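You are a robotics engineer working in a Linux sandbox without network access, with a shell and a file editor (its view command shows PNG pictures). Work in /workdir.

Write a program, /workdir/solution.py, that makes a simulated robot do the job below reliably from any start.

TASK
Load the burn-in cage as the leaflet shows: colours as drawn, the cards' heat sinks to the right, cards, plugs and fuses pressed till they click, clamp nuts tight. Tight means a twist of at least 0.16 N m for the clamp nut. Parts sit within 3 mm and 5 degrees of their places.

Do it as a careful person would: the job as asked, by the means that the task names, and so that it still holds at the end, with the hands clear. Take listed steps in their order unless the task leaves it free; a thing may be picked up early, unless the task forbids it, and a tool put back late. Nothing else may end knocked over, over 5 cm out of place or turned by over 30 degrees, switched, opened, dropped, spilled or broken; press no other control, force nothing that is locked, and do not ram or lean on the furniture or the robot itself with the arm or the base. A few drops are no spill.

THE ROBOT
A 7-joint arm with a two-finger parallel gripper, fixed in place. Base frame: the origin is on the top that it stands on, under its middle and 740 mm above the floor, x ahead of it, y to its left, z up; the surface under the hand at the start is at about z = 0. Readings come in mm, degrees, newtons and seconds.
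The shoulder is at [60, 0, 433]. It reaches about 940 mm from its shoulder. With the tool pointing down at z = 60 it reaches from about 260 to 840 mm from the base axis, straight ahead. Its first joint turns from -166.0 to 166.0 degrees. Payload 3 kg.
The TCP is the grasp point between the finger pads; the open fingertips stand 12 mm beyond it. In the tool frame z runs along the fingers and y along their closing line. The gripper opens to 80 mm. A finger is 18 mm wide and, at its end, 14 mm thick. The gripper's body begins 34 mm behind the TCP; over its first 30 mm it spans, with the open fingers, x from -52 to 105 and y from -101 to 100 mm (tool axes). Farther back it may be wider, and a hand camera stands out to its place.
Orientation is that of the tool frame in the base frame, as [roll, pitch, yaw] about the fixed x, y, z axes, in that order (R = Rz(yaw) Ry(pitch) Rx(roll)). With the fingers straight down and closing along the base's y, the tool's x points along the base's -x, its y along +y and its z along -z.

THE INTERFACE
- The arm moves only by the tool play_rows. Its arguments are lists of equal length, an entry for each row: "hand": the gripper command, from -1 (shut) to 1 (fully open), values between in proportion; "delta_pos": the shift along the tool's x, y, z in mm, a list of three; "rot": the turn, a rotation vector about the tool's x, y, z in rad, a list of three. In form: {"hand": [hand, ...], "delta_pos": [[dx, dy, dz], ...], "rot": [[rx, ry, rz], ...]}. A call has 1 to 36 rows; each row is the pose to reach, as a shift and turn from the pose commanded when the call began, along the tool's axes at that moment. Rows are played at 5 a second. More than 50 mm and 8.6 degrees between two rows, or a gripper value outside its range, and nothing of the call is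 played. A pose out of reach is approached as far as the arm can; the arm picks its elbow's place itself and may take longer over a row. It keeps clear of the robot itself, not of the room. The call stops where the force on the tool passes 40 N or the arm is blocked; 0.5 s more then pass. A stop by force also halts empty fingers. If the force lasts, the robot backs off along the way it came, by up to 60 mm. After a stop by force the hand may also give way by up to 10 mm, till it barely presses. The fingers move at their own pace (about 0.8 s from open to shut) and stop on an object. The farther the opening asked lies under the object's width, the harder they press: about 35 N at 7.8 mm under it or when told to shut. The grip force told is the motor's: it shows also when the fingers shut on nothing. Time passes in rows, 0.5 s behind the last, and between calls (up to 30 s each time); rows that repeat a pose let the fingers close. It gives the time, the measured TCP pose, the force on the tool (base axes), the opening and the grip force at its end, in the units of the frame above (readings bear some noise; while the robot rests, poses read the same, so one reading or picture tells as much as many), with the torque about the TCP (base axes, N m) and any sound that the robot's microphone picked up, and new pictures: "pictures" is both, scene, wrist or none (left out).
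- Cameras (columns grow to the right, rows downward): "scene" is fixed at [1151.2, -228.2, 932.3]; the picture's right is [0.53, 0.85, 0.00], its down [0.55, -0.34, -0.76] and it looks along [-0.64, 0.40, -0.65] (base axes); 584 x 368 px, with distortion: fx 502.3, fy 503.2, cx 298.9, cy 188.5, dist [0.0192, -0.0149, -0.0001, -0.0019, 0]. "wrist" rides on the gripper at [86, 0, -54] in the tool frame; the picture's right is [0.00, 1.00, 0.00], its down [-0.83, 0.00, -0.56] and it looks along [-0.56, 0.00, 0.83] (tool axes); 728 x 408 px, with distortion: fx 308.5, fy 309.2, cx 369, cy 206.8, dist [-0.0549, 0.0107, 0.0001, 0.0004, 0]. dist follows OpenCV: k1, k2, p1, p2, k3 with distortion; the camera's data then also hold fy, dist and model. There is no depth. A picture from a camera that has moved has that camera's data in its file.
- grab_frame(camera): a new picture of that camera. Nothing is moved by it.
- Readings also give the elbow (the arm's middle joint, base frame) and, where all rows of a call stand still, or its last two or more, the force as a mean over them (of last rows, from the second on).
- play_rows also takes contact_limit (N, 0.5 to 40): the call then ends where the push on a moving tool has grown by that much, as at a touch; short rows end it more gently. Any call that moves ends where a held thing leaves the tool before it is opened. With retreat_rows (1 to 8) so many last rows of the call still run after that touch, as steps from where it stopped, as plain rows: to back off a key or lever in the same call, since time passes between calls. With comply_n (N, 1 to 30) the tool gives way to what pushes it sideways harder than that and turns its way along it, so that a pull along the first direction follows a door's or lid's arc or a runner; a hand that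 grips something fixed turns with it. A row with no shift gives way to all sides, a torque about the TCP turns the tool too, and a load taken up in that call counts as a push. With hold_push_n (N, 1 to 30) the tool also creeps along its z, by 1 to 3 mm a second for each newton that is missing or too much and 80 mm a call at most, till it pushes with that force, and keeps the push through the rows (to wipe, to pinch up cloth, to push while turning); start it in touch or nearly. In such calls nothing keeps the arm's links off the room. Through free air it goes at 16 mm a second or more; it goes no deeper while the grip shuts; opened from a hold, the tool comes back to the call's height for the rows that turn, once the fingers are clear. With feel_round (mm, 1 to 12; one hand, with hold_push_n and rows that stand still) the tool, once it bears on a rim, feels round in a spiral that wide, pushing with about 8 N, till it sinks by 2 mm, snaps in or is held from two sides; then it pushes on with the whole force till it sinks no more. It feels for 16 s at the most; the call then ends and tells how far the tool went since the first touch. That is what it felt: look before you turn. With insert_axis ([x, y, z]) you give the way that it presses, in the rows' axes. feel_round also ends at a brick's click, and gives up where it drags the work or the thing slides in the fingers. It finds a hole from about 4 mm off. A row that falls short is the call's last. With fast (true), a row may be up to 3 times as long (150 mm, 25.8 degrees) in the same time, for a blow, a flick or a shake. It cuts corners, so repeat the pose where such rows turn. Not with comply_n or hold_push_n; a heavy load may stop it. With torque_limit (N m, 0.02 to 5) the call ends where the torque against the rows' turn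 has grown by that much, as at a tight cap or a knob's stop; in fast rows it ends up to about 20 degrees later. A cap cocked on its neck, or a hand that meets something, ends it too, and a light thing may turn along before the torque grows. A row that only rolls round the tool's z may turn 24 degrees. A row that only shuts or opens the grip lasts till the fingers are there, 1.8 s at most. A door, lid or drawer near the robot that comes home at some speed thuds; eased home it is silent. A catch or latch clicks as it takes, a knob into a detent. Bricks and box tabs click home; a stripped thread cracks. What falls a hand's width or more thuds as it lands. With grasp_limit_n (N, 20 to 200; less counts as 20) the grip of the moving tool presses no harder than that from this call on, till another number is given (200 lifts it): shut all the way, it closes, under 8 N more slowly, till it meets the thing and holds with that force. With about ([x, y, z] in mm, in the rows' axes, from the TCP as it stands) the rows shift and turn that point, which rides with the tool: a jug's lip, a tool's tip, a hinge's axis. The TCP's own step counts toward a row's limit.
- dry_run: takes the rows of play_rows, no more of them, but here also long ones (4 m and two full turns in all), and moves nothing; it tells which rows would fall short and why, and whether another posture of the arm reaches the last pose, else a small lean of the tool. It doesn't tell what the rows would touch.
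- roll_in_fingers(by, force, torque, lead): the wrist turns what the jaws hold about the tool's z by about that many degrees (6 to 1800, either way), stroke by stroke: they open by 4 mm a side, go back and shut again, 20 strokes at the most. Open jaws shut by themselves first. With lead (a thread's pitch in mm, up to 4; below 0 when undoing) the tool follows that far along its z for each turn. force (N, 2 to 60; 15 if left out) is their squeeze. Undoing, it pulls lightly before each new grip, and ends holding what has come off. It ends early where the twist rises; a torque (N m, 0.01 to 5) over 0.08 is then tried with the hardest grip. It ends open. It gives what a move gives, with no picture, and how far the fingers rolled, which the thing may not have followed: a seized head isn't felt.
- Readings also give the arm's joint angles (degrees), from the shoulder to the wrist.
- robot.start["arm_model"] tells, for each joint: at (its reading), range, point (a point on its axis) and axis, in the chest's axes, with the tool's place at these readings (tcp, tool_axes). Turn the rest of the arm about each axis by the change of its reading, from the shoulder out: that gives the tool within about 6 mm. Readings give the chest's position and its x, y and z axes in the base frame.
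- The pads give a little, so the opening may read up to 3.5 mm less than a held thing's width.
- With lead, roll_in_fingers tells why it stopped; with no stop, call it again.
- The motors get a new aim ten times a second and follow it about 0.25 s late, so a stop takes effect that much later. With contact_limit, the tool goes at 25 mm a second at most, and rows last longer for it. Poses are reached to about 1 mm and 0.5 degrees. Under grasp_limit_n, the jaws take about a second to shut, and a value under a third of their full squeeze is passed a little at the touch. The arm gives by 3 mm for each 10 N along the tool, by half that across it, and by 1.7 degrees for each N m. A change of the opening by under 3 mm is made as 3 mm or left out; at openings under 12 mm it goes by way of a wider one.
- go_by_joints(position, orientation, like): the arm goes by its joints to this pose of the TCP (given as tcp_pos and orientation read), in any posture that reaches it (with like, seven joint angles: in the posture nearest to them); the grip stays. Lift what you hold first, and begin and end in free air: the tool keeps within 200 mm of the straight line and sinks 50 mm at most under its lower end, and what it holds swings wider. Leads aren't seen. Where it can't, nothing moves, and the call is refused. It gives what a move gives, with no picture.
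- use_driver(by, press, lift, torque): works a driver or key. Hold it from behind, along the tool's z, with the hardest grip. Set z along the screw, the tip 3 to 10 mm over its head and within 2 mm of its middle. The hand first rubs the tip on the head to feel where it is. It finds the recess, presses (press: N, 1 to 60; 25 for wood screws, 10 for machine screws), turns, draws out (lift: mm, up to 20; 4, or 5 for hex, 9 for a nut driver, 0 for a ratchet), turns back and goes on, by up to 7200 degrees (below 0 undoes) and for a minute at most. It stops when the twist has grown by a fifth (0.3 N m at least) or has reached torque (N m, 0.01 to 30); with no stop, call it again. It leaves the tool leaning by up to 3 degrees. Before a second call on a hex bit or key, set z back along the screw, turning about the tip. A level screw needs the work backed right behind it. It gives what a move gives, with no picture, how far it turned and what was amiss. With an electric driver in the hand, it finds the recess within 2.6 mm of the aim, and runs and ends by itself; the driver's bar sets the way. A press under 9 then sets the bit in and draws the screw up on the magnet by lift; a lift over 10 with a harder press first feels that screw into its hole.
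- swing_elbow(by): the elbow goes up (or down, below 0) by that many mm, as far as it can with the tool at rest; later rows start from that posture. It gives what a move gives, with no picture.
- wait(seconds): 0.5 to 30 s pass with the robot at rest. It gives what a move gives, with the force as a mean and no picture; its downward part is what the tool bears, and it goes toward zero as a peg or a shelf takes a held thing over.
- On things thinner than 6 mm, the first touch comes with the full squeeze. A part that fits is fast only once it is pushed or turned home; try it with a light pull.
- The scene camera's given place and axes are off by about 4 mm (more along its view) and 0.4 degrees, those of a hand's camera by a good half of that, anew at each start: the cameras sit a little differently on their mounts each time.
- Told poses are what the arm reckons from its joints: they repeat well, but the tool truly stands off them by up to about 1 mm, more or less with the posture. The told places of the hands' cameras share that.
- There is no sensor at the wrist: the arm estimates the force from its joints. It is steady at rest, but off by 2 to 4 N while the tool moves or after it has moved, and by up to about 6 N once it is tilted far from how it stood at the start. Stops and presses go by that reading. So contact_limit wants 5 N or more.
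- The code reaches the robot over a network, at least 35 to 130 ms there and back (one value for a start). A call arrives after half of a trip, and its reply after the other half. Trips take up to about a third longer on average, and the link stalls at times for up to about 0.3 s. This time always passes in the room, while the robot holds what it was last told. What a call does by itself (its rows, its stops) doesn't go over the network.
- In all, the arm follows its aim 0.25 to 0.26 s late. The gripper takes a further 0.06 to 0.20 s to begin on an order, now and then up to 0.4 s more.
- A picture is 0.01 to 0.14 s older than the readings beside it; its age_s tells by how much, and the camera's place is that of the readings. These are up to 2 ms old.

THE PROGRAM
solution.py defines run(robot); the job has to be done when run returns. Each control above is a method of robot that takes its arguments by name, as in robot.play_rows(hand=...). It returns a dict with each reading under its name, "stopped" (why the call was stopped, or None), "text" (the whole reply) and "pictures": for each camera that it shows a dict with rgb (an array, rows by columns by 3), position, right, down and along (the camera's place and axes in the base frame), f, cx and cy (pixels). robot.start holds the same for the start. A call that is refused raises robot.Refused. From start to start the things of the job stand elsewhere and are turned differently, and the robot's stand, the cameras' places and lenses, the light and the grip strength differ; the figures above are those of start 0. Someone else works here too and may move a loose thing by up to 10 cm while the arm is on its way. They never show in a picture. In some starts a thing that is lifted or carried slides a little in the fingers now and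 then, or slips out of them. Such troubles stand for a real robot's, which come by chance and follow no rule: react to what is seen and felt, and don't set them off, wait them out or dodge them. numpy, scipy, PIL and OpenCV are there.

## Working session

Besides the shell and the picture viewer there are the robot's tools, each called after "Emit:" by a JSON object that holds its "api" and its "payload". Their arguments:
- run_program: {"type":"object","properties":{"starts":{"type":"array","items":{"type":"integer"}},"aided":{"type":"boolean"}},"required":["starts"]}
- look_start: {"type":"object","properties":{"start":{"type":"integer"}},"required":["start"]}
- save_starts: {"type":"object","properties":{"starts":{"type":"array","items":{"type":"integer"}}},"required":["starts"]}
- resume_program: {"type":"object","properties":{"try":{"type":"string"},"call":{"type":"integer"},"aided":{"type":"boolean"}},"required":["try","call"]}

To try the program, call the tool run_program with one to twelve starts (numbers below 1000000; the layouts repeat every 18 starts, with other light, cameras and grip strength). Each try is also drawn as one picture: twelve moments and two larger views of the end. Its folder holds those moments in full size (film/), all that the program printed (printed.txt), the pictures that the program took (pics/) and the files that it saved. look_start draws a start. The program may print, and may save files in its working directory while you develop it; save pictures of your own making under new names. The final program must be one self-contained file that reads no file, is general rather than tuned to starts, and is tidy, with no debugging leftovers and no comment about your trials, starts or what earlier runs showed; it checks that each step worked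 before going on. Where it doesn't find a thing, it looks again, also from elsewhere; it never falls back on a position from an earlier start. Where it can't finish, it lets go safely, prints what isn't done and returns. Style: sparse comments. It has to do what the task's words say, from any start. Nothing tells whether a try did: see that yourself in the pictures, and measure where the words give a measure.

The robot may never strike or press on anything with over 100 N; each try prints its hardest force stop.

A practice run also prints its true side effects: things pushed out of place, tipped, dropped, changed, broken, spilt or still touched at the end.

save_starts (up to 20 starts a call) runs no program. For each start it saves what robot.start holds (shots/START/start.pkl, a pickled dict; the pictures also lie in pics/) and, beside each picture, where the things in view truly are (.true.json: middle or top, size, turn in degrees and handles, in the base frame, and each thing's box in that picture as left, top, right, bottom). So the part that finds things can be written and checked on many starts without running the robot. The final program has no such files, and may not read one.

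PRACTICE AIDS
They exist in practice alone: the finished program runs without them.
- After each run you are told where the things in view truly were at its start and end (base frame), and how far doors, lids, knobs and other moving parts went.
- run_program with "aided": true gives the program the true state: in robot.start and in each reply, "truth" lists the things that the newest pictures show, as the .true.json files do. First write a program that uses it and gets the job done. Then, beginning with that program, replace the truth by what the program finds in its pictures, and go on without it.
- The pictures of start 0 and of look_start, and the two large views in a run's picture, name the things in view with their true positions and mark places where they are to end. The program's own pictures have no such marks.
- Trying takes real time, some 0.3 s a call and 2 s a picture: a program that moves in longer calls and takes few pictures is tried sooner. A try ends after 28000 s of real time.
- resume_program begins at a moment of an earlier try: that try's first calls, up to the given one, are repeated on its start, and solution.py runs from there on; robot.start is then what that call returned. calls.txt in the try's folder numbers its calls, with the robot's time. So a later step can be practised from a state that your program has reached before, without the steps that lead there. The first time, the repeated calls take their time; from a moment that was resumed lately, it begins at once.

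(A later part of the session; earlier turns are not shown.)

```bash
cd /workdir && cat src/c_body.py src/d_kit.py
```

```text
# ---------------------------------------------------------------- the arm's kinematics and room

LINKS = [(0, 0, 0), (0, 0, -90), (0, 316, 90), (82.5, 0, 90), (-82.5, 384, -90), (0, 0, 90), (88, 0, 90)]
TOOL = shift(z=207.0) @ turn(Z, 135.0)
READ_SIGN = np.array([1, 1, 1, -1, 1, -1, 1])
READ_ZERO = np.array([0, 0, 0, 0, 0, 180, 45])
LEVERS = np.array([9.0, 9.0, 7.0, 7.0, 4.0, 4.0, 2.0])  # about how many mm the hand moves for a degree
LINK_BOXES = [(1, (-55, -194, -55), (55, 55, 115)), (2, (-55, -55, -121), (130, 105, 55)),
              (3, (-130, -55, -55), (55, 120, 105)), (4, (-55, -55, -265), (55, 75, -130)),
              (4, (-50, 30, -150), (50, 128, 52)), (5, (-48, -51, -44), (132, 80, 56))]


def link_frames(joints):
    """The frames of the seven joints and of the tool, from the shoulder, for joint readings."""
    T, frames = np.eye(4), []
    for (a, d, alpha), q in zip(LINKS, np.radians(READ_ZERO + READ_SIGN * np.asarray(joints))):
        c, s, ca, sa = np.cos(q), np.sin(q), np.cos(np.radians(alpha)), np.sin(np.radians(alpha))
        T = T @ np.array([[c, -s, 0, a], [s * ca, c * ca, -sa, -sa * d], [s * sa, c * sa, ca, ca * d], [0, 0, 0, 1]])
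        frames.append(T)
    return frames + [T @ TOOL]


def postures(tool, limits, step=1.0):
    """Joint readings that reach a tool pose given from the shoulder, swept over the last joint."""
    last = tool @ inverse(TOOL)
    q7 = np.radians(READ_ZERO[6] + np.arange(limits[6, 0], limits[6, 1], step))
    x6 = np.outer(np.cos(q7), last[:3, 0]) - np.outer(np.sin(q7), last[:3, 1])
    y6 = np.tile(-last[:3, 2], (len(q7), 1))
    z6 = np.cross(x6, y6)
    wrist = last[:3, 3] - 88 * x6
    upper, fore, span = np.hypot(316, 82.5), np.hypot(384, 82.5), np.linalg.norm(wrist, axis=1)
    found = []
    with np.errstate(invalid="ignore"):
        bend = np.arccos((upper ** 2 + fore ** 2 - span ** 2) / (2 * upper * fore))
        q4 = np.arctan2(316, 82.5) + np.arctan2(384, 82.5) + bend - 2 * np.pi
        slant = np.arccos((fore ** 2 + span ** 2 - upper ** 2) / (2 * fore * span)) + np.arctan2(82.5, 384)
        wx, wy = np.sum(wrist * x6, 1), np.sum(wrist * y6, 1)
        for side in (1, -1):
            q6 = np.arctan2(wx, wy) + side * np.arccos(span * np.cos(slant) / np.hypot(wx, wy))
            z5 = np.sin(q6)[:, None] * x6 + np.cos(q6)[:, None] * y6
            x5 = np.cos(q6)[:, None] * x6 - np.sin(q6)[:, None] * y6
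            x4 = unit(z5 * np.sum(wrist * z5, 1)[:, None] - wrist)
            z4 = np.cross(x4, z5)
            q5 = np.arctan2(-np.sum(x5 * z4, 1), np.sum(x5 * x4, 1))
            z3 = np.sin(q4)[:, None] * x4 + np.cos(q4)[:, None] * z5
            x3 = np.cos(q4)[:, None] * x4 - np.sin(q4)[:, None] * z5
            for flip in (1, -1):
                q1, q2 = np.arctan2(flip * z3[:, 1], flip * z3[:, 0]), flip * np.arccos(z3[:, 2])
                z2 = np.c_[-np.sin(q1), np.cos(q1), 0 * q1]
                q3 = np.arctan2(np.sum(x3 * z2, 1), np.sum(x3 * np.cross(z2, z3), 1))
                found.append(np.degrees(np.c_[q1, q2, q3, q4, q5, q6, q7]))
        joints = (np.vstack(found) - READ_ZERO) * READ_SIGN
        joints[:, 5] = wrap(joints[:, 5])
        return joints[np.all((joints >= limits[:, 0]) & (joints <= limits[:, 1]), 1)]


def box(low, high, pose=np.eye(4)):
    """A box as its pose with the half sizes in the last row."""
    low, high = np.array(low, float), np.array(high, float)
    B = pose @ shift(*(low + high) / 2)
    B[3, :3] = np.abs(high - low) / 2
    return B


def carry(T, boxes):
    boxes = np.array(boxes, float).reshape(-1, 4, 4)
    out = boxes.copy()
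    out[:, :3] = T[:3, :3] @ boxes[:, :3]
    out[:, :3, 3] += T[:3, 3]
    return out


def clearance(first, second, each=False):
    """The least distance between two sets of boxes by separating axes, in all or to each of the second."""
    if not len(first) or not len(second):
        return 999.0
    A, B = first[:, None], second[None]
    R = np.swapaxes(A[..., :3, :3], -1, -2) @ B[..., :3, :3]
    t = np.einsum("...ji,...j->...i", A[..., :3, :3], B[..., :3, 3] - A[..., :3, 3])
    a, b = np.broadcast_arrays(A[..., 3, :3], B[..., 3, :3])
    S = np.abs(R)
    along_a = np.abs(t) - a - np.einsum("...ij,...j->...i", S, b)
    along_b = np.abs(np.einsum("...ij,...i->...j", R, t)) - b - np.einsum("...ij,...i->...j", S, a)
    apart = np.maximum(along_a.max(-1), along_b.max(-1))
    near = apart < 40
    if near.any():
        R, S, t, a, b = R[near], S[near], t[near], a[near], b[near]
        p, q = [1, 2, 0], [2, 0, 1]
        across = (np.abs(t[:, q, None] * R[:, p] - t[:, p, None] * R[:, q])
                  - a[:, p, None] * S[:, q] - a[:, q, None] * S[:, p]
                  - b[:, None, p] * S[:, :, q] - b[:, None, q] * S[:, :, p])
        across = np.where(S < 0.999, across / np.sqrt(np.maximum(1 - R * R, 1e-4)), -999)
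        apart[near] = np.maximum(apart[near], across.max((1, 2)))
    return apart.min(0) if each else float(apart.min())


def finger_boxes(opening):
    h = opening / 2
    parts = [((-9, h, -7), (9, h + 14, 10)), ((-7, h, 10), (7, h + 14, 12)),
             ((-10, h + 8, -15), (10, h + 21, -7)), ((-11, h + 12, -35), (11, h + 27, -15))]
    return np.array([box(np.multiply(low, (1, s, 1)), np.multiply(high, (1, s, 1))) for low, high in parts for s in (1, -1)])


HAND_BOXES = np.array([
    box((-19, -101, -44), (19, 101, -34)), box((-23, -103, -70), (23, 103, -44)), box((-29, -103, -118), (29, 103, -70)),
    box((-53, -17, -84), (-23, 17, -45)), box((-14, -14, -14), (14, 14, 14), shift(95, 0, -67) @ turn(Y, -34)),
    box((25, -7, -103), (85, 7, -70)), box((-46, -96, -165), (46, 96, -115))])


def arm_boxes(frames):
    return np.array([box(low, high, frames[k]) for k, low, high in LINK_BOXES])




# ---------------------------------------------------------------- the kit

COLOURS = ("red", "yellow", "blue")
SLOTS = 32.0 * (np.arange(6) - 2.5)
MAT, BOARD_EDGE = (-390.0, 390.0, -110.0, 190.0), (-123.0, 123.0, -93.0, 93.0)
MAT_Z, BOARD_Z, SOCKET_Z, PIN_Z, STUD_Z = 8.0, 32.4, 41.3, 53.0, 131.0
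CARD_Y, PLUG_Y, FUSE_Y, GUIDE_YS = 37.0, -40.0, -75.0, (-5.0, 79.0)
FUSE_XS, POST_XS = (-45.3, 45.3), (-108.0, 108.0)

BOARD = Shape().add(rectangle(0, 0, 123, 93), MAT_Z, 31).add(rectangle(0, 0, 120, 90), 30, BOARD_Z, "green")
for _x in SLOTS:
    BOARD.add(rectangle(_x, PLUG_Y, 10.4, 14.4), BOARD_Z, SOCKET_Z, "dark", "dark")
    BOARD.add(rectangle(_x, CARD_Y, 4.5, 26.9), BOARD_Z, SOCKET_Z, "dark", "dark")
for _x in POST_XS:
    BOARD.add(circle(_x, CARD_Y, 6.5, 6), BOARD_Z, STUD_Z)

GROUND_BOXES = np.array([box((-1500, -1500, -100), (1500, 1500, 0)), box((MAT[0], MAT[2], -1), (MAT[1], MAT[3], MAT_Z))])
CAGE_BOXES = np.array(
    [box((-124, -94, 0), (124, 94, BOARD_Z)), box((-91, -55, 0), (91, -25, SOCKET_Z)), box((-85, 10, 0), (85, 64, SOCKET_Z))]
    + [box((x + 11.5 * s, FUSE_Y - 8, 0), (x + 22 * s, FUSE_Y + 8, SOCKET_Z)) for x in FUSE_XS for s in (1, -1)]
    + [box((x - 7, CARD_Y - 7, 0), (x + 7, CARD_Y + 7, 114)) for x in POST_XS]
    + [box((x - 3, CARD_Y - 3, 0), (x + 3, CARD_Y + 3, STUD_Z)) for x in POST_XS]
    + [box((x - 3, y - 3, 0), (x + 3, y + 3, PIN_Z)) for x in (-104, 104) for y in GUIDE_YS])

# The robot's plate and the pole on it, and its foot and column, in the base frame.
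STAND_BOXES = np.array([box((-208, -128, 60), (153, 223, 101)), box((-198, 120, 100), (-110, 210, 125)),
                        box((-186, 133, 100), (-122, 197, 1100)), box((-125, -125, 0), (125, 125, 60))])
TRUNK_BOXES = np.array([box((-100, -100, 100), (135, 100, 240)), box((-10, -75, 240), (130, 75, 490))])


def inside(points, window):
    """How far points lie inside a window (x0, x1, y0, y1)."""
    x, y = points[..., 0], points[..., 1]
    return np.minimum(np.minimum(x - window[0], window[1] - x), np.minimum(y - window[2], window[3] - y))


def ground(points, blur=0.1):
    return MAT_Z * ramp(inside(points, MAT), -blur, blur) + (BOARD_Z - MAT_Z) * ramp(inside(points, BOARD_EDGE), -blur, blur)


def leaflet_boxes(sheet, half_width=215.0, front=3.0):
    """The leaflet on its stand; the sheet's frame has x along its foot and y up its face."""
    return np.array([box((-half_width, 0, -150), (half_width, 302, front), sheet)])


def rest(height, axis=X, angle=0):
    """A part's pose over the point of the ground under its middle."""
    return shift(z=height) @ turn(axis, angle)


class Grip:
    """A way to hold a part: the tool's pose in the part's frame and the width between the pads."""

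    def __init__(self, pose, width, cost, final):
        self.pose, self.width, self.cost, self.final = pose, width, cost, final


def grips(point, closing, width, down, leans, depth, cost=0.0, final=True):
    """Grips whose pads cover a point, with the fingertips that much deeper along down."""
    found = []
    for side, lean in itertools.product((1, -1), leans):
        along = apply(turn(closing, lean), down)
        pose = shift(*np.add(point, down * depth) - 12 * along)
        pose[:3, :3] = np.c_[np.cross(side * closing, along), side * closing, along]
        found.append(Grip(pose, width, cost, final))
    return found


def both_ways(*angles):
    return [0] + [sign * angle for angle in angles for sign in (1, -1)]


class Kind:
    """A sort of part, told in its own frame, which has the kit's axes when the part is seated.

    same: turns that change nothing. flip: a turn that only the marks (tint, points) tell.
    clear: its height over the seat when it is just clear of the cage. proud: that height
    when it is set in but not yet pressed or screwed home.
    """

    def __init__(self, name, shape, boxes, rests, grips, same=(), flip=None, marks=None, clear=0.0, proud=0.0, colour=None):
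        self.name, self.shape, self.rests, self.grips, self.colour = name, shape, rests, grips, colour
        self.boxes = np.array([box(low, high) for low, high in boxes])
        self.same, self.flip, self.marks, self.clear, self.proud = [np.eye(4), *same], flip, marks, clear, proud
        self.label = f"{colour} {name}" if colour else name
        self.clicks = name in ("card", "plug", "fuse")
        self.freed = proud if name == "fuse" else 0.0
        self.entered = proud + min(2.0 if self.clicks else 4.5, (clear - proud) / 3)

    def span(self, direction):
        return float(np.ptp(self.shape.corners @ direction))


class Part:
    def __init__(self, kind, pose, score=1.0):
        self.kind, self.pose, self.score = kind, pose, score
        self.home = self.seated = False

    @property
    def blocker(self):
        return self.kind.shape, apply(self.pose, self.kind.shape.corners)

    @property
    def boxes(self):
        return carry(self.pose, self.kind.boxes)


def guide_kind():
    shape = Shape().add(rectangle(0, 0, 112, 6), -25, 25, "light")
    for x in (-104, 104):
        shape.add(circle(x, 0, 3), 24, 25, "hole", solid=False)
    for x in SLOTS:
        shape.add(rectangle(x, 3.6, 3.5, 2.4), 24, 25, "hole", solid=False)
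    ways = grips((0, 0, 19), Y, 12, -Z, both_ways(10, 20), 8) + grips((0, 0, 20), Y, 12, -Z, both_ways(10, 20), 4.5, 1)
    marks = "hole", [(x + dx, y, 25.2) for x in SLOTS for dx in (-1.5, 1.5) for y in (2.5, 4.5)]
    return Kind("guide", shape, [((-112, -6, -25), (112, 6, 25))], [rest(25)], ways, flip=turn(Z, 180), marks=marks, clear=21)


def card_kind(colour):
    shape = Shape().add(rectangle(0, 0, 6, 20), 24, 40, colour, colour, rounding=1.5)
    shape.add(rectangle(0, 0, 0.8, 40), -30, 30, None, "any").add(rectangle(0, 0, 0.8, 25), -40, -30)
    shape.add(rectangle(5, -8.5, 4, 12.5), -18, 10, solid=False)
    boxes = [((-6, -20, 24), (6, 20, 40)), ((-1, -40, -30), (1, 40, 30)), ((-1, -25, -40), (1, 25, -30)), ((0, -25, -22), (10, 30, 12))]
    ways = grips((0, 0, 33), X, 12, -Z, both_ways(12), 6) + grips((0, 0, 36), Y, 40, -Z, both_ways(12, 22, 32, 42), 4.5, 3)
    for y in (0, -9, 9):
        ways += grips((0, y, 35), X, 12, -Z, both_ways(12, 22), 4, 0.5 + abs(y) / 9)
    marks = "metal", [(x, y, 10.2) for y in np.linspace(-19, 0, 8) for x in (5.5, 7.5)]
    return Kind("card", shape, boxes, [rest(42)], ways, flip=turn(Z, 180), marks=marks, clear=39, proud=5.5, colour=colour)


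def plug_kind(colour):
    shape = Shape().add(rectangle(0, 0, 8, 12), 5, 15, colour, colour, rounding=1.2)
    shape.add(rectangle(0, 0, 8, 12), -15, 5, None, "white", "white", rounding=1.2)
    ways = grips((0, 0, 11), X, 16, -Z, [0, 8, 14, 20, 26], 3.5) + grips((0, 0, 9), Y, 24, -Z, both_ways(18), 5, 0, False)
    ways += grips((2, 0, 0), Y, 24, -X, both_ways(20), 5, 0, False) + grips((2, 0, 0), Z, 30, -X, both_ways(20), 5, 0, False)
    ways += grips((6, 0, 0), Y, 24, -X, [0], 4, 2, False) + grips((6, 0, 0), Z, 30, -X, [0], 4, 2, False)
    ways += grips((3, 0, 8), Y, 24, -X, [-27, -33, -40, -46, -52], 4.5, 0, False)
    ways += grips((0, 6, 8), X, 16, -Y, [0, 20, 33, 45, 52], 5, 0, False) + grips((0, 6, 0), Z, 30, -Y, [0], 5, 0, False)
    ways += grips((0, 0, -9), Y, 24, Z, [0, 30, 42, 52], 5, 0, False)
    return Kind("plug", shape, [((-8, -12, -15), (8, 12, 15))], [rest(15), rest(8, Y, 90), rest(12, X, 90)], ways,
                [turn(Z, 180)], clear=7, proud=1.5, colour=colour)


def fuse_kind():
    shape = Shape().add(circle(0, 0, 4.9), -12, 12, None, "cream", pose=turn(Y, 90))
    for end in (turn(Y, 90), turn(Y, -90)):
        shape.add(circle(0, 0, 5.15), 12, 18.4, "any", "any", pose=end).add(circle(0, 0, 4.3), 18, 19, "other", solid=False, pose=end)
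    ways = grips((0, 0, 0), X, 38, -Z, [0], 1.5) + grips((0, 0, 0), Y, 10, -Z, [0], 2.6, 1)
    for x in (0, -8, 8, -14, 14):
        ways += grips((x, 0, 0), Y, 10, -Z, [0], 3.2, abs(x) / 8, False)[:1]
    same = [turn(X, roll) @ turn(Z, yaw) for roll in both_ways(12, 18, 23) for yaw in (0, 180)]
    return Kind("fuse", shape, [((-19, -5.1, -5.1), (19, 5.1, 5.1))], [rest(5.15)], ways, same[1:], clear=6.4, proud=3.4)


def bar_kind():
    shape = Shape().add(rectangle(0, 0, 120, 9), -4, 4, "steel", rounding=0.6)
    for x in POST_XS:
        shape.add(circle(x, 0, 3.5), 3, 4, "hole", solid=False)
    ways = []
    for x in (0, -25, 25, -50, 50):
        ways += grips((x, 0, 0.5), Y, 18, -Z, both_ways(8) if x else [0], 3.3, abs(x) / 12)
    return Kind("bar", shape, [((-120, -9, -4), (120, 9, 4))], [rest(12), rest(4)], ways, [turn(Z, 180)], clear=16)


def nut_kind():
    shape = Shape().add(circle(0, 0, 12), -3, 7, "dark", "dark", "dark").add(circle(0, 0, 2.9), 6, 7, "hole", solid=False)
    shape.add(circle(0, 0, 6.5), -7, -3, None, "yellow", "yellow")
    flat = apply(turn(Z, 15), X)
    ways = grips((0, 0, 3), flat, 23.2, -Z, [0], 4.5)[:1] + grips((0, 0, 3), flat, 23.2, -Z, [15, 30, 45, 90, 135, 180], 4, 0, False)
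    marks = "yellow", [(x, y, -7.2) for x, y in circle(0, 0, 4.7)]
    return Kind("nut", shape, [((-11, -11, -3), (11, 11, 7)), ((-6, -6, -7), (6, 6, -3))], [rest(7), rest(12, X, 90)], ways,
                [turn(Z, a) for a in range(30, 360, 30)], shift(z=4) @ turn(X, 180), marks, clear=8, proud=4.6)


GUIDE, FUSE, BAR, NUT = guide_kind(), fuse_kind(), bar_kind(), nut_kind()
CARDS, PLUGS = {c: card_kind(c) for c in COLOURS}, {c: plug_kind(c) for c in COLOURS}


def seats(card_colours, plug_colours):
    """The leaflet's steps in their order: a kind of part and its place."""
    steps = [(GUIDE, shift(0, y, 57.4) @ turn(Z, yaw)) for y, yaw in zip(GUIDE_YS, (0, 180))]
    steps += [(CARDS[c], shift(x, CARD_Y, 74)) for c, x in zip(card_colours, SLOTS)]
    steps += [(PLUGS[c], shift(x, PLUG_Y, 50.4)) for c, x in zip(plug_colours, SLOTS)]
    steps += [(FUSE, shift(x, FUSE_Y, 41)) for x in FUSE_XS]
    return steps + [(BAR, shift(0, CARD_Y, 119))] + [(NUT, shift(x, CARD_Y, 130)) for x in POST_XS]
```

```bash
cd /workdir && cat src/e_arm.py
```

```text
# ---------------------------------------------------------------- moving the arm

class Trouble(Exception):
    """A step did not work out."""


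class Arm:
    """Moves the tool in the kit frame and keeps the hand and the links off known things."""

    def __init__(self, robot):
        self.robot, self.reading = robot, robot.start
        model = robot.start["arm_model"]
        self.limits = np.array(model["range"], float)
        self.shoulder_in_base = shift(*np.add(robot.start["chest position"], model["point"][0]))
        self.base, self.aim = np.eye(4), tool_pose(robot.start)
        self.mount = shift(86, 0, -54) @ twist((-26.8, -26.8, 87.1))
        self.width, self.gain, self.clicks = 80.0, 1.0, 0
        self.fixtures, self.parts = {}, []
        self.held, self.hold, self.held_width = None, None, 0.0

    def move_frame(self, origin):
        self.base, self.aim = inverse(origin) @ self.base, inverse(origin) @ self.aim

    @property
    def pose(self):
        return self.base @ tool_pose(self.reading)

    @property
    def joints(self):
        return np.array(self.reading["joint angles"], float)

    @property
    def shoulder(self):
        return self.base @ self.shoulder_in_base

    @property
    def slipped(self):
        return bool(self.held) and self.width == 0 and self.reading["opening"] < self.held_width - 5

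    def call(self, control, **arguments):
        self.reading = getattr(self.robot, control)(**arguments)
        sounds = " ".join(line for line in self.reading["text"].splitlines() if line.startswith("heard"))
        self.clicks += "snap" in sounds or "click" in sounds
        if self.slipped:
            raise Trouble(f"the {self.held.kind.label} slipped out of the fingers")
        return self.reading["stopped"]

    # -- what is free

    def obstacles(self, without=None):
        groups = [carry(self.base, STAND_BOXES), *self.fixtures.values()]
        groups += [p.boxes for p in self.parts if p is not without and p is not self.held]
        return np.concatenate(groups)

    def hand_boxes(self, tool):
        groups = [HAND_BOXES, finger_boxes(self.reading["opening"])]
        if self.held:
            groups.append(carry(inverse(self.hold), self.held.kind.boxes))
        return carry(tool, np.concatenate(groups))

    def room_at(self, joints, obstacles):
        frames = [self.shoulder @ f for f in link_frames(joints)]
        obstacles = np.concatenate([obstacles, GROUND_BOXES])
        hand = clearance(self.hand_boxes(frames[-1]), np.concatenate([obstacles, carry(self.base, TRUNK_BOXES)]))
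        return min(hand, clearance(arm_boxes(frames), obstacles))

    def posture(self, tool, near=None):
        """The best joint angles for a tool pose and how awkward they are, or None."""
        Q = postures(inverse(self.shoulder) @ tool, self.limits, 2.0)
        margins = np.minimum(Q - self.limits[:, 0], self.limits[:, 1] - Q)
        margins[:, 3] = np.minimum(3 * margins[:, 3], Q[:, 3] - 35)
        keep = (margins.min(1) > 4) & (np.abs(Q[:, 2]) < 75)
        if not keep.any():
            return None
        Q, margins = Q[keep], margins[keep]
        awkward = np.sum(np.clip(1 - margins / 20, 0, None) ** 2, 1) * 4 + (Q[:, 2] / 25) ** 2 + (Q[:, 4] / 90) ** 2
        best = np.argmin(awkward + (0 if near is None else np.sum(((Q - near) / 30) ** 2, 1)))
        return Q[best], float(awkward[best])

    # -- straight moves

    def play(self, poses, **options):
        rows = [inverse(self.aim) @ p for p in poses]
        start = self.aim
        why = self.call(
            "play_rows", hand=[float(np.clip(self.width / 40 - 1, -1, 1))] * len(rows), delta_pos=[r[:3, 3].tolist() for r in rows],
            rot=[np.radians(rotation_of(r)).tolist() for r in rows], **options)
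        self.aim = poses[-1]
        way = poses[-1][:3, 3] - start[:3, 3]
        if why and "row's line" in why and norm(way) > 0.5:
            self.aim = blend(start, poses[-1], (self.pose[:3, 3] - start[:3, 3]) @ way / (way @ way))
        elif why or {"hold_push_n", "comply_n"} & set(options):
            self.aim = self.pose
        return not why

    def line(self, goal, step=25.0, rest=1, **options):
        """Goes straight to a pose; tells whether it got there without a stop."""
        distance, angle = gap(self.aim, goal)
        count = int(np.ceil(max(min(distance / step, 36 - rest), distance / 45, angle / 6, 1)))
        if count + rest > 36:
            return self.line(blend(self.aim, goal, 0.5), step, 0, **options) and self.line(goal, step, rest, **options)
        return self.play([blend(self.aim, goal, (k + 1) / count) for k in range(count)] + [goal] * rest, **options)

    def grip(self, width, **options):
        self.width = width
        self.play([self.aim], **options)
        return self.reading["opening"]

    # -- long moves

    def path_is_free(self, a, b, obstacles, margin):
        ends = min(self.room_at(q, obstacles) for q in (a, b))
        steps = np.linspace(0, 1, int(np.abs(b - a).max() / 3) + 3)[1:-1]
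        return all(self.room_at(a + (b - a) * t, obstacles) >= min(margin, ends - 1) for t in steps)

    def raised(self, joints, height):
        if not height:
            return joints
        tool = self.shoulder @ link_frames(joints)[-1]
        inward = unit((self.shoulder[:3, 3] - tool[:3, 3]) * (1, 1, 0))
        for sideways in (0, 0.3, -0.3, -0.6):
            found = self.posture(shift(*(Z + sideways * inward) * height) @ tool, joints)
            if found and np.abs(found[0] - joints).max() < 60:
                return found[0]
        return None

    def route(self, goal):
        """Postures that lead to the goal's, by way of higher ones where that is needed."""
        start, obstacles = self.joints, self.obstacles()
        heights = sorted(itertools.product((0, 50, 110, 190, 280), repeat=2), key=sum)
        ups = {h: self.raised(start, h) for h in {pair[0] for pair in heights}}
        downs = {h: self.raised(goal, h) for h in ups}
        for margin, (up, down) in itertools.product((25, 12), heights):
            if ups[up] is None or downs[down] is None:
                continue
            nodes = [start] + [ups[up]] * bool(up) + [downs[down]] * bool(down) + [goal]
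            if all(self.room_at(q, obstacles) >= margin for q in nodes[1:-1]) and all(
                    self.path_is_free(a, b, obstacles, margin) for a, b in zip(nodes, nodes[1:])):
                return nodes
        for margin in (15, 7):
            nodes = self.detour(start, goal, obstacles, margin)
            if nodes:
                return nodes
        raise Trouble("the arm found no free way")

    def detour(self, start, goal, obstacles, margin):
        """Postures between two others, found by growing a random tree from each."""
        rng, ends = np.random.default_rng(0), [(q, self.room_at(q, obstacles) - 1) for q in (start, goal)]
        bounds = self.limits[:, 0] + 3, self.limits[:, 1] - 3

        def free_stretch(a, b):
            count = int(norm((b - a) * LEVERS) / 25) + 1
            for k in range(count):
                q = a + (b - a) * (k + 1) / count
                least = min([margin] + [room + norm((q - end) * LEVERS) / 30 for end, room in ends])
                if self.room_at(q, obstacles) < least or link_frames(q)[-1][2, 2] > 0.2:
                    return k / count
            return 1.0

        def grow(tree, target):
            branch = min(tree, key=lambda branch: norm((branch[-1] - target) * LEVERS))
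            share = free_stretch(branch[-1], target)
            if share:
                tree.append(branch + [branch[-1] + (target - branch[-1]) * share])
            return share

        def length(nodes):
            return sum(norm((b - a) * LEVERS) for a, b in zip(nodes, nodes[1:]))

        def pulled_tight(nodes):
            for _ in range(150):
                if len(nodes) > 2:
                    k = rng.integers(1, len(nodes) - 1)
                    before, via, after = nodes[k - 1:k + 2]
                    moved = np.clip(via + ((before + after) / 2 - via) * rng.uniform(0, 0.7, 7), *bounds)
                    for piece in ([before, after], [before, moved, after])[rng.random() > 0.2:]:
                        if length(piece) < length([before, via, after]) and all(free_stretch(*pair) == 1 for pair in zip(piece, piece[1:])):
                            nodes = nodes[:k - 1] + piece + nodes[k + 2:]
                            break
            return nodes

        trees, ways = ([[start]], [[goal]]), []
        for k in range(600):
            mine, other = trees[k % 2], trees[1 - k % 2]
            target = rng.normal(mine[rng.integers(len(mine))][-1], rng.choice((30, 70, 150)) / LEVERS)
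            if grow(mine, np.clip(target, *bounds)) and grow(other, mine[-1][-1]) == 1:
                ways.append(trees[0][-1][:-1] + trees[1][-1][::-1])
            if len(ways) == 5:
                break
        return ways and pulled_tight(min(ways, key=length))

    def swing(self, a, b, goal=None):
        """Moves by the joints, in pieces over which the tool goes almost straight."""
        first, middle, last = (self.shoulder @ link_frames(q)[-1] for q in (a, (a + b) / 2, b))
        if norm(middle[:3, 3] - (first[:3, 3] + last[:3, 3]) / 2) < 20 and np.abs(b - a).max() < 120:
            goal = last if goal is None else goal
            T = inverse(self.base) @ goal
            angles = Rotation.from_matrix(T[:3, :3]).as_euler("xyz", degrees=True)
            try:
                why = self.call("go_by_joints", position=T[:3, 3].tolist(), orientation=angles.tolist(), like=b.tolist())
            except self.robot.Refused:
                if np.abs(b - a).max() < 15:
                    raise Trouble("a move was refused") from None
            else:
                self.aim = self.pose if why else goal
                if why:
                    raise Trouble("a move was stopped")
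                return
        self.swing(a, (a + b) / 2)
        self.swing((a + b) / 2, b, goal)

    def travel(self, goal, near=None):
        found = self.posture(goal, near)
        if not found:
            raise Trouble("a place is out of reach")
        nodes = self.route(found[0])
        for a, b in zip(nodes, nodes[1:]):
            self.swing(a, b, goal if b is nodes[-1] else None)

    # -- pictures

    def look(self, goal=None, step=25.0):
        """Takes a picture, here or at the end of a straight move."""
        if not (self.play([self.aim], pictures="wrist") if goal is None else self.line(goal, step, 2, pictures="wrist")):
            raise Trouble("a move was stopped")
        view = View(self.reading["pictures"]["wrist"], self.pose @ self.mount, self.pose, self.reading["opening"], self.gain)
        view.hide_box(carry(self.base, STAND_BOXES)[0])
        return view

    def look_at(self, point, distance, yaws=range(0, 360, 30), leans=(-30, -15, 0), square=0.0):
        """Points the hand's camera at a place from the handiest of these sides and takes a picture."""
        obstacles, options = self.obstacles(), []
        for yaw, (rank, lean) in itertools.product(yaws, enumerate(leans)):
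            tool = hand_down((0, 0, 0), yaw, lean)
            tool = shift(*(point - apply(tool @ self.mount, distance * Z))) @ tool
            found = self.posture(tool)
            if found:
                options.append((found[1] + rank + np.abs(found[0] - self.joints).max() / 60 + square * abs(tool[1, 1]), tool, found[0]))
        for _, tool, joints in sorted(options, key=lambda option: option[0]):
            if self.room_at(joints, obstacles) > 25:
                self.travel(tool, joints)
                return self.look()
        return None
```

```bash
cd /workdir && cat src/f_find.py src/g_parts.py
```

```text
# ---------------------------------------------------------------- finding the board and the leaflet

def level_grid(window, step, z):
    xs, ys = np.meshgrid(np.arange(window[0], window[1], step), np.arange(window[2], window[3], step))
    return np.stack([xs, ys, np.full(xs.shape, float(z))], -1)


def vote(views, points, tints):
    """For each tint, how well the views agree that these points have it, from -1 to 1."""
    sums, count = {tint: 0 for tint in tints}, np.zeros(points.shape[:-1], np.float32)
    for view in views:
        uv = view.project(points)
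        depth = (points - view.pose[:3, 3]) @ view.pose[:3, 2]
        weight = (view.shows(uv) * (depth > 20) * ramp(-unit(points - view.pose[:3, 3])[..., 2], 0.3, 0.9) ** 2).astype(np.float32)
        count += weight
        for tint in tints:
            sums[tint] = sums[tint] + weight * (2 * sample(view.mask(tint), uv) - 1)
    return {tint: sums[tint] / (count + 0.02) for tint in tints}


def find_board(views, centre, span, step):
    """The board's rough pose, from the dark green of the board on the light green of the mat."""
    window = (centre[0] - span, centre[0] + span, centre[1] - span, centre[1] + span)
    layers = []
    for z, tint, (x0, x1, y0, y1) in ((MAT_Z, "mat", MAT), (BOARD_Z, "green", (-120, 120, -90, 90))):
        seen = vote(views, level_grid(window, step, z), [tint])[tint]
        layers.append((seen, np.array([(x0, y0), (x1, y0), (x1, y1), (x0, y1)])))
    half, best = int(480 / step), (-np.inf, None)
    for yaw in np.arange(0, 360, 3.0):
        score = 0
        for seen, corners in layers:
            stencil = np.zeros((2 * half + 1, 2 * half + 1), np.float32)
            for border, value in ((30, -1), (0, 1)):
                outline = (corners + border * np.sign(corners)) @ turn(Z, yaw)[:2, :2].T / step + half
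                cv2.fillConvexPoly(stencil, np.round(outline * 16).astype(np.int32), value, shift=4)
            score = score + cv2.filter2D(seen, -1, stencil / np.abs(stencil).sum(), borderType=cv2.BORDER_CONSTANT)
        _, top, _, (i, j) = cv2.minMaxLoc(score)
        if top > best[0]:
            best = top, shift(window[0] + i * step, window[2] + j * step) @ turn(Z, yaw)
    return best


def fit_board(views, spread, reaches, blockers=(), mount_spread=None):
    """The board's pose near the frame's origin and, if asked, the error of the camera's mount."""
    spread = list(spread) + list(mount_spread or [])

    def state(x):
        error = nudge(x[6:]) if mount_spread else np.eye(4)
        return apply(nudge(x), BOARD.corners), [v.pose @ error for v in views]

    x, share = fit(BOARD, views, state, spread, reaches, blockers)
    return nudge(x), nudge(x[6:]) if mount_spread else None, share


def locate_kit(arm):
    """Moves the working frame onto the board and calibrates the hand's camera on it."""
    def reframe(origin, views):
        arm.move_frame(origin)
        for view in views:
            view.pose = inverse(origin) @ view.pose
            view.tool = None if view.tool is None else inverse(origin) @ view.tool

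    arm.fixtures = {"unknown": np.array([box((-2000, -2000, -100), (2000, 2000, 240))])}
    views = []
    for bearing in (None, 0, 45, -45, 90, -90):
        if bearing is not None:
            view = arm.look_at(apply(arm.base @ turn(Z, bearing), 480 * X), 470, leans=(-15, 0))
            views += [view] if view else []
        picture = arm.robot.grab_frame(camera="scene")["pictures"]["scene"]
        score, origin = find_board(views + [View(picture, arm.base @ View.told_pose(picture))], apply(arm.base, 200 * X), 1000, 6.0)
        if score < 0.5:
            continue
        reframe(origin, views)
        view = arm.look_at(BOARD_Z * Z, 380, leans=(-15, 0, -30))
        if view:
            views.append(view)
            reframe(find_board([view], (0, 0), 500, 4.0)[1], views)
            origin, _, share = fit_board([view], (10, 10, 3, 0.01, 0.01, 3), (12, 9, 6, 4, 3, 2))
            if share > 0.45:
                break
    else:
        raise Trouble("the cage's board was not found")
    reframe(shift(*origin[:2, 3]) @ turn(Z, heading(origin[:, 0])), views)
    sheet = shift(0, 200) @ turn(X, 60)
    arm.fixtures = {"cage": CAGE_BOXES, "unknown": np.array([box((-520, -260, 0), (520, 240, 120))]),
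                    "leaflet": leaflet_boxes(sheet, 310, 15)}
    views = views[-1:]
    first = heading(-views[0].tool[:, 0])
    for offset, distance, leans in ((90, 250, (-30, -15)), (180, 290, (0, -15)), (270, 250, (-30, -15)), (0, 270, (10, 0))):
        view = arm.look_at(BOARD_Z * Z, distance, first + offset + np.array([0, -25, 25]), leans)
        views += [view] if view else []
    origin, error, share = fit_board(views, (5, 5, 0.01, 0.01, 0.01, 2), (12, 9, 7, 5, 4, 3, 2, 2), mount_spread=(4, 4, 4, 1, 1, 1))
    if share < 0.5 or len(views) < 3:
        raise Trouble("the hand's camera could not be calibrated")
    arm.mount = arm.mount @ error
    for view in views:
        view.pose = view.pose @ error
    reframe(shift(*origin[:2, 3]) @ turn(Z, heading(origin[:, 0])), views)
    balance_colours(arm, views)
    return views


def balance_colours(arm, views):
    """Takes out the light's strength and cast, with the mat as the reference."""
    points = level_grid(MAT, 6, MAT_Z).reshape(-1, 3)
    points = points[inside(points, BOARD_EDGE) < -15]
    colours = []
    for view in views:
        uv = view.project(points)
        on_mat = view.shows(uv) & (sample(view.mask("mat") - view.mask("green"), uv) > 0.3)
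        colours.append(sample(view.rgb, uv)[on_mat])
    arm.gain = np.array([96, 115, 101]) / np.median(np.vstack(colours), 0)
    for view in views:
        view.rgb, view.maps = view.rgb * np.float32(arm.gain), {}


DRAWING_AT = np.array([102, 48.5, 0])
DRAWING = Shape().add(rectangle(*DRAWING_AT[:2], 46, 34.8), -1, 0, "hole", solid=False)


def sheet_pose(x, y, yaw):
    """The leaflet's frame from the place of its drawing, the one headed 'from above'."""
    return shift(x, y, 42) @ turn(Z, yaw) @ turn(X, 60) @ shift(*-DRAWING_AT)


def find_leaflet(views):
    """The leaflet's pose, or None."""
    green = [(x, y) for x in np.linspace(-41, 41, 7) for y in (-31.5, -7.5)] + [(x, y) for x in (-39, 39) for y in (-20, 3, 23)]
    paper = [(x, y) for x in np.linspace(-42, 42, 5) for y in (-39, 39)] + [(x, y) for x in (-50, 50) for y in (-30, -10, 10, 30)]
    probes = DRAWING_AT + np.array([(x, y, 0) for x, y in green + paper])
    weights = np.r_[np.ones(len(green)) / len(green), -np.ones(len(paper)) / len(paper)] / 2
    places, best = level_grid((-320, 340, 215, 330), 4, 0).reshape(-1, 1, 3), (0.45, None)
    for yaw in (-12, -6, 0, 6, 12):
        scores = vote(views, places + apply(sheet_pose(0, 0, yaw), probes), ["mat"])["mat"] @ weights
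        if scores.max() > best[0]:
            best = scores.max(), np.r_[places[np.argmax(scores), 0, :2], yaw]
    if best[1] is None:
        return None
    x, share = fit(DRAWING, views, lambda x: (apply(sheet_pose(*best[1] + x), DRAWING.corners), [v.pose for v in views]),
                   (4, 4, 4), (10, 8, 6, 4, 3, 2), [(BOARD, BOARD.corners)])
    return sheet_pose(*best[1] + x) if share > 0.3 else None


def read_colours(view, sheet):
    """The cards' and the plugs' colours from left to right, or None if one of them is unclear."""
    def placed(x):
        return sheet @ shift(*DRAWING_AT) @ nudge(x) @ shift(*-DRAWING_AT)

    x, share = fit(DRAWING, [view], lambda x: (apply(placed(x), DRAWING.corners), [view.pose]), (4, 4, 4, 3, 3, 3), (12, 9, 6, 4, 3, 2))
    rows = []
    for heights in ((55.5, 56.5, 57.5, 66, 67, 68), (30.5, 32, 33.5, 35, 36.5)):
        spots = [[(DRAWING_AT[0] + slot * 11.8 / 32 + dx, y, 0) for y in heights for dx in (-2, -1, 0, 1, 2)] for slot in SLOTS]
        uv = view.project(apply(placed(x), spots))
        red, green, blue = np.moveaxis(sample(view.rgb, uv), -1, 0)
        marks = np.array([red - green, np.minimum(red, green) - blue, blue - (red + green) / 2]) / (red + green + blue + 20)
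        marks = np.percentile(marks, 75, axis=-1)
        _, second, first = np.sort(marks, 0)
        if share < 0.5 or not view.shows(uv).all() or first.min() < 0.04 or np.any(first < 1.4 * second):
            return None
        rows.append([COLOURS[k] for k in np.argmax(marks, 0)])
    return rows


# ---------------------------------------------------------------- finding the parts

GRID = 2.0


def top_faces(kind, rest):
    """The height of a resting part's upper faces and their outlines by tint."""
    shape = kind.shape
    corners = apply(rest, shape.corners)
    normals, _ = shape.planes(corners)
    outlines, heights = {}, []
    for face, tint in enumerate(shape.tints):
        if tint in (kind.colour, "light", "dark", *FAINT) and tint and normals[face, 2] > 0.1:
            points = corners[[k for i, j, f, g in shape.edges if face in (f, g) for k in (i, j)]]
            outlines.setdefault(tint, []).append(points[:, :2])
            heights.append(points[:, 2].mean())
    return round(float(np.mean(heights))), {tint: np.vstack(points) for tint, points in outlines.items()}


def stencil(points, yaw, half):
    """Weights that compare what lies inside an outline with the rim round it."""
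    fine = np.zeros((4 * (2 * half + 1),) * 2, np.uint8)
    hull = cv2.convexHull(np.round((points @ turn(Z, yaw)[:2, :2].T / GRID + half + 0.375) * 64).astype(np.int32))
    cv2.fillConvexPoly(fine, hull, 1, shift=4)
    rim = cv2.dilate(fine, cv2.getStructuringElement(cv2.MORPH_ELLIPSE, (21, 21))) - fine
    return cv2.resize((fine / fine.sum() - rim / rim.sum()).astype(np.float32), (2 * half + 1,) * 2, interpolation=cv2.INTER_AREA) * 8


def guesses(kind, views, window, slices):
    """Resting parts of this kind whose tops match the views, the best first."""
    found = []
    for rest in kind.rests:
        height, outlines = top_faces(kind, rest)
        points = level_grid(window, GRID, height)
        points[..., 2] += ground(points, 8)
        for tint in outlines:
            if (height, tint) not in slices:
                tints = COLOURS + ("white",) if kind.colour else [tint]
                slices.update({(height, t): v for t, v in vote(views, points, tints).items()})
        radius = max(np.linalg.norm(p, axis=1).max() for p in outlines.values())
        yaws = np.arange(0, 360 if len(outlines) > 1 else 180, min(15, 250 / radius))
        scores = np.array([np.min([cv2.filter2D(slices[height, tint], -1, stencil(p, yaw, int(radius / GRID) + 4))
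                                   for tint, p in outlines.items()], 0) for yaw in yaws])
        best = scores.max(0)
        for i, j in np.argwhere((best > 0.3) & (best == cv2.dilate(best, np.ones((9, 9), np.uint8)))):
            pose = shift(*points[i, j] - height * Z) @ turn(Z, yaws[np.argmax(scores[:, i, j])]) @ rest
            found.append(Part(kind, pose, float(best[i, j])))
    return sorted(found, key=lambda guess: -guess.score)


def best_views(views, kind, pose, count=4):
    points = apply(pose, kind.shape.corners)

    def worth(view):
        line = pose[:3, 3] - view.pose[:3, 3]
        return view.shows(view.project(points)).mean() * (line @ view.pose[:3, 2] > 20) * -unit(line)[2] / norm(line)

    ranked = sorted(views, key=worth, reverse=True)[:count]
    return [view for view in ranked if worth(view) > 0.3 * worth(ranked[0])]


def about(pose, six, axes=np.eye(4)):
    """A pose shifted along and turned about these axes, round its own origin."""
    R = axes[:3, :3]
    return shift(*pose[:3, 3] + R @ six[:3]) @ twist(R @ six[3:]) @ shift(*-pose[:3, 3]) @ pose


def fit_part(kind, pose, views, spread, reaches, blockers=()):
    x, share = fit(kind.shape, views, lambda x: (apply(about(pose, x), kind.shape.corners), [v.pose for v in views]),
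                   spread, reaches, blockers)
    return about(pose, x), share


def levelled(kind, pose):
    """The pose of a part at rest that is nearly this one, or None if the part lies askew."""
    level = ground(pose[:3, 3])
    for resting, same in itertools.product(kind.rests, kind.same):
        R = (pose @ same)[:3, :3] @ resting[:3, :3].T
        if R[2, 2] > np.cos(np.radians(6)) and abs(pose[2, 3] - level - resting[2, 3]) < 2.5:
            return shift(*pose[:2, 3], level) @ turn(Z, heading(R[:, 0])) @ resting @ inverse(same)
    return None


def unrolled(kind, pose):
    """A fuse's roll can't be seen and doesn't matter: its z is taken to be uppermost."""
    return pose @ turn(X, -heading((pose[2, 2], pose[2, 1]))) if kind is FUSE else pose


def fit_resting(kind, pose, views, blockers, reaches=(6, 4, 3, 2)):
    tilt = 0.5 if kind.name == "card" else 4
    pose, share = fit_part(kind, pose, views, (3, 3, 2, tilt, tilt, 6), reaches, blockers)
    pose = unrolled(kind, pose)
    flat = levelled(kind, pose)
    if flat is not None:
        flat, flat_share = fit_part(kind, flat, views, (2, 2, 0.15, 0.1, 0.1, 3), (3, 2, 2), blockers)
        if flat_share > 0.88 * share:
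            return flat, max(share, flat_share)
    return pose, share


def fit_askew(kind, pose, views, blockers):
    """The best fit from several tilts, for a part that may lean on something."""
    tilts = itertools.product((35, 65) if kind is NUT else (20,), range(0, 360, 60))
    starts = [pose] + [about(pose, np.r_[0, 0, 0, apply(turn(Z, side), X * tilt)]) for tilt, side in tilts]
    best = max((fit_part(kind, start, views, (3, 3, 3, 6, 6, 6), (7, 5, 3, 2), blockers) for start in starts), key=lambda f: f[1])[0]
    askew, level = fit_resting(kind, best, views, blockers, (3, 2, 2)), fit_resting(kind, pose, views, blockers)
    return askew if askew[1] > 1.2 * level[1] else level


def flip_evidence(kind, pose, views, blockers):
    """Above 0 if the marks show that the part lies as this pose says, below 0 if it is flipped."""
    tint, marks = kind.marks
    means = []
    for candidate in (pose, pose @ kind.flip):
        points, values = apply(candidate, marks), []
        for view in views:
            uv = view.project(points)
            shown = view.shows(uv) & ((points - view.pose[:3, 3]) @ view.pose[:3, 2] > 20)
            for shape, corners in [Part(kind, candidate).blocker, *blockers]:
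                shown &= ~shape.hides(corners, points, view.pose[:3, 3])
            values += list(sample(view.map(tint), uv)[shown])
        means.append(np.mean(values) if len(values) > 5 else None)
    if None in means:
        typical = {"metal": 6, "yellow": 20, "hole": -90}[tint]
        means = [typical if mean is None else mean for mean in means]
    return means[0] - means[1]


def fit_held(kind, hold, view):
    """The hold on a part that may have slid or turned between the pads, and the share of its outline seen."""
    corners, pads = apply(inverse(hold), kind.shape.corners), shift(z=8)

    def slide(x):
        return pads @ nudge(x) @ inverse(pads)

    def fitted(start, reaches):
        x, share = fit(kind.shape, [view], lambda x: (apply(view.tool @ slide(start + x), corners), [view.pose]),
                       (1.2, 0.3, 1.5, 0.3, 2.0, 0.3), reaches)
        return start + x, share

    def best(fits):
        return max(fits, key=lambda found: found[1] - 0.008 * norm(found[0][:3]) - 0.003 * abs(found[0][4]))

    coarse, fine = (9, 6, 4, 3, 2, 2), (4, 4, 3, 2, 2)
    x, share = best(fitted(np.zeros(6), reaches) for reaches in (coarse, fine))
    if share < 0.85:
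        ways = ((0,), range(-12, 13, 3)) if kind.span(X) > 100 else ((-2.5, 0, 2.5), range(-16, 17, 8))
        starts = [np.r_[aside * X - sink * view.tool[2, :3], 0, swing, 0] for sink, aside, swing in itertools.product((-2, 1, 4, 7), *ways)]
        tried = sorted((fitted(start, (4, 3) if kind is FUSE else (9, 5, 3)) for start in starts), key=lambda found: -found[1])
        other = best(fitted(start, fine) for start, _ in tried[:4])
        x, share = other if other[1] > max(share + 0.07, 0.5) else (x, share)
    return hold @ inverse(slide(x)), share


def blockers_near(parts, pose, without=None, radius=170):
    near = [p.blocker for p in parts if p is not without and norm(p.pose[:2, 3] - pose[:2, 3]) < radius]
    return near + [(BOARD, BOARD.corners)]


def find_parts(kinds, views, window, known, leaflet):
    """New parts of these kinds in a window; a kind is listed as often as parts of it are wanted."""
    slices, found = {}, []

    def is_free(part):
        return clearance(part.boxes, np.concatenate([leaflet] + [p.boxes for p in known + found])) > -3

    def fitted(guess, method):
        near, blockers = best_views(views, guess.kind, guess.pose), blockers_near(known + found, guess.pose)
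        pose, share = method(guess.kind, guess.pose, near, blockers)
        return Part(guess.kind, pose, share * guess.score ** 0.5)

    for name in dict.fromkeys(kind.name for kind in kinds):
        wanted, candidates = [kind for kind in kinds if kind.name == name], []
        for kind in dict.fromkeys(wanted):
            free = [part for part in guesses(kind, views, window, slices) if is_free(part)]
            candidates += free[:3 * wanted.count(kind) + 2]
        for method, least in ((fit_resting, 0.55), (fit_askew, 0.36)):
            tried = [fitted(guess, method) for guess in candidates if guess.kind in wanted and is_free(guess)]
            for part in sorted(tried, key=lambda part: -part.score):
                if part.score > least and part.kind in wanted and is_free(part):
                    wanted.remove(part.kind)
                    found.append(part)
    for part in found:
        if part.kind.marks:
            near, blockers = best_views(views, part.kind, part.pose), blockers_near(known + found, part.pose, part)
            part.evidence = flip_evidence(part.kind, part.pose, views, blockers)
            part.pose = part.pose @ part.kind.flip if part.evidence < 0 else part.pose
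            part.pose = fit_resting(part.kind, part.pose, near, blockers, (3, 2))[0]
    return found


def find_clutter(views, known):
    """Boxes round the low dark things on the mat that are not parts: cradles and blocks."""
    points = level_grid(MAT, 1.0, MAT_Z + 5)
    views = [view.without(part.blocker[1] for part in known) for view in views]
    dark = (vote(views, points, ["dark"])["dark"] > 0.2) & (inside(points, MAT) > 3) & (inside(points, BOARD_EDGE) < -8)
    boxes = []
    for outline in cv2.findContours(dark.astype(np.uint8), cv2.RETR_EXTERNAL, cv2.CHAIN_APPROX_NONE)[0]:
        (i, j), (length, width), angle = cv2.minAreaRect(outline)
        B = box((-length / 2, -width / 2, 0), (length / 2, width / 2, 8), shift(MAT[0] + i, MAT[2] + j, MAT_Z) @ turn(Z, angle))
        if 15 < length * width < 900 and min(length, width) > 2.5:
            boxes.append(B)
    return np.array(boxes).reshape(-1, 4, 4)
```

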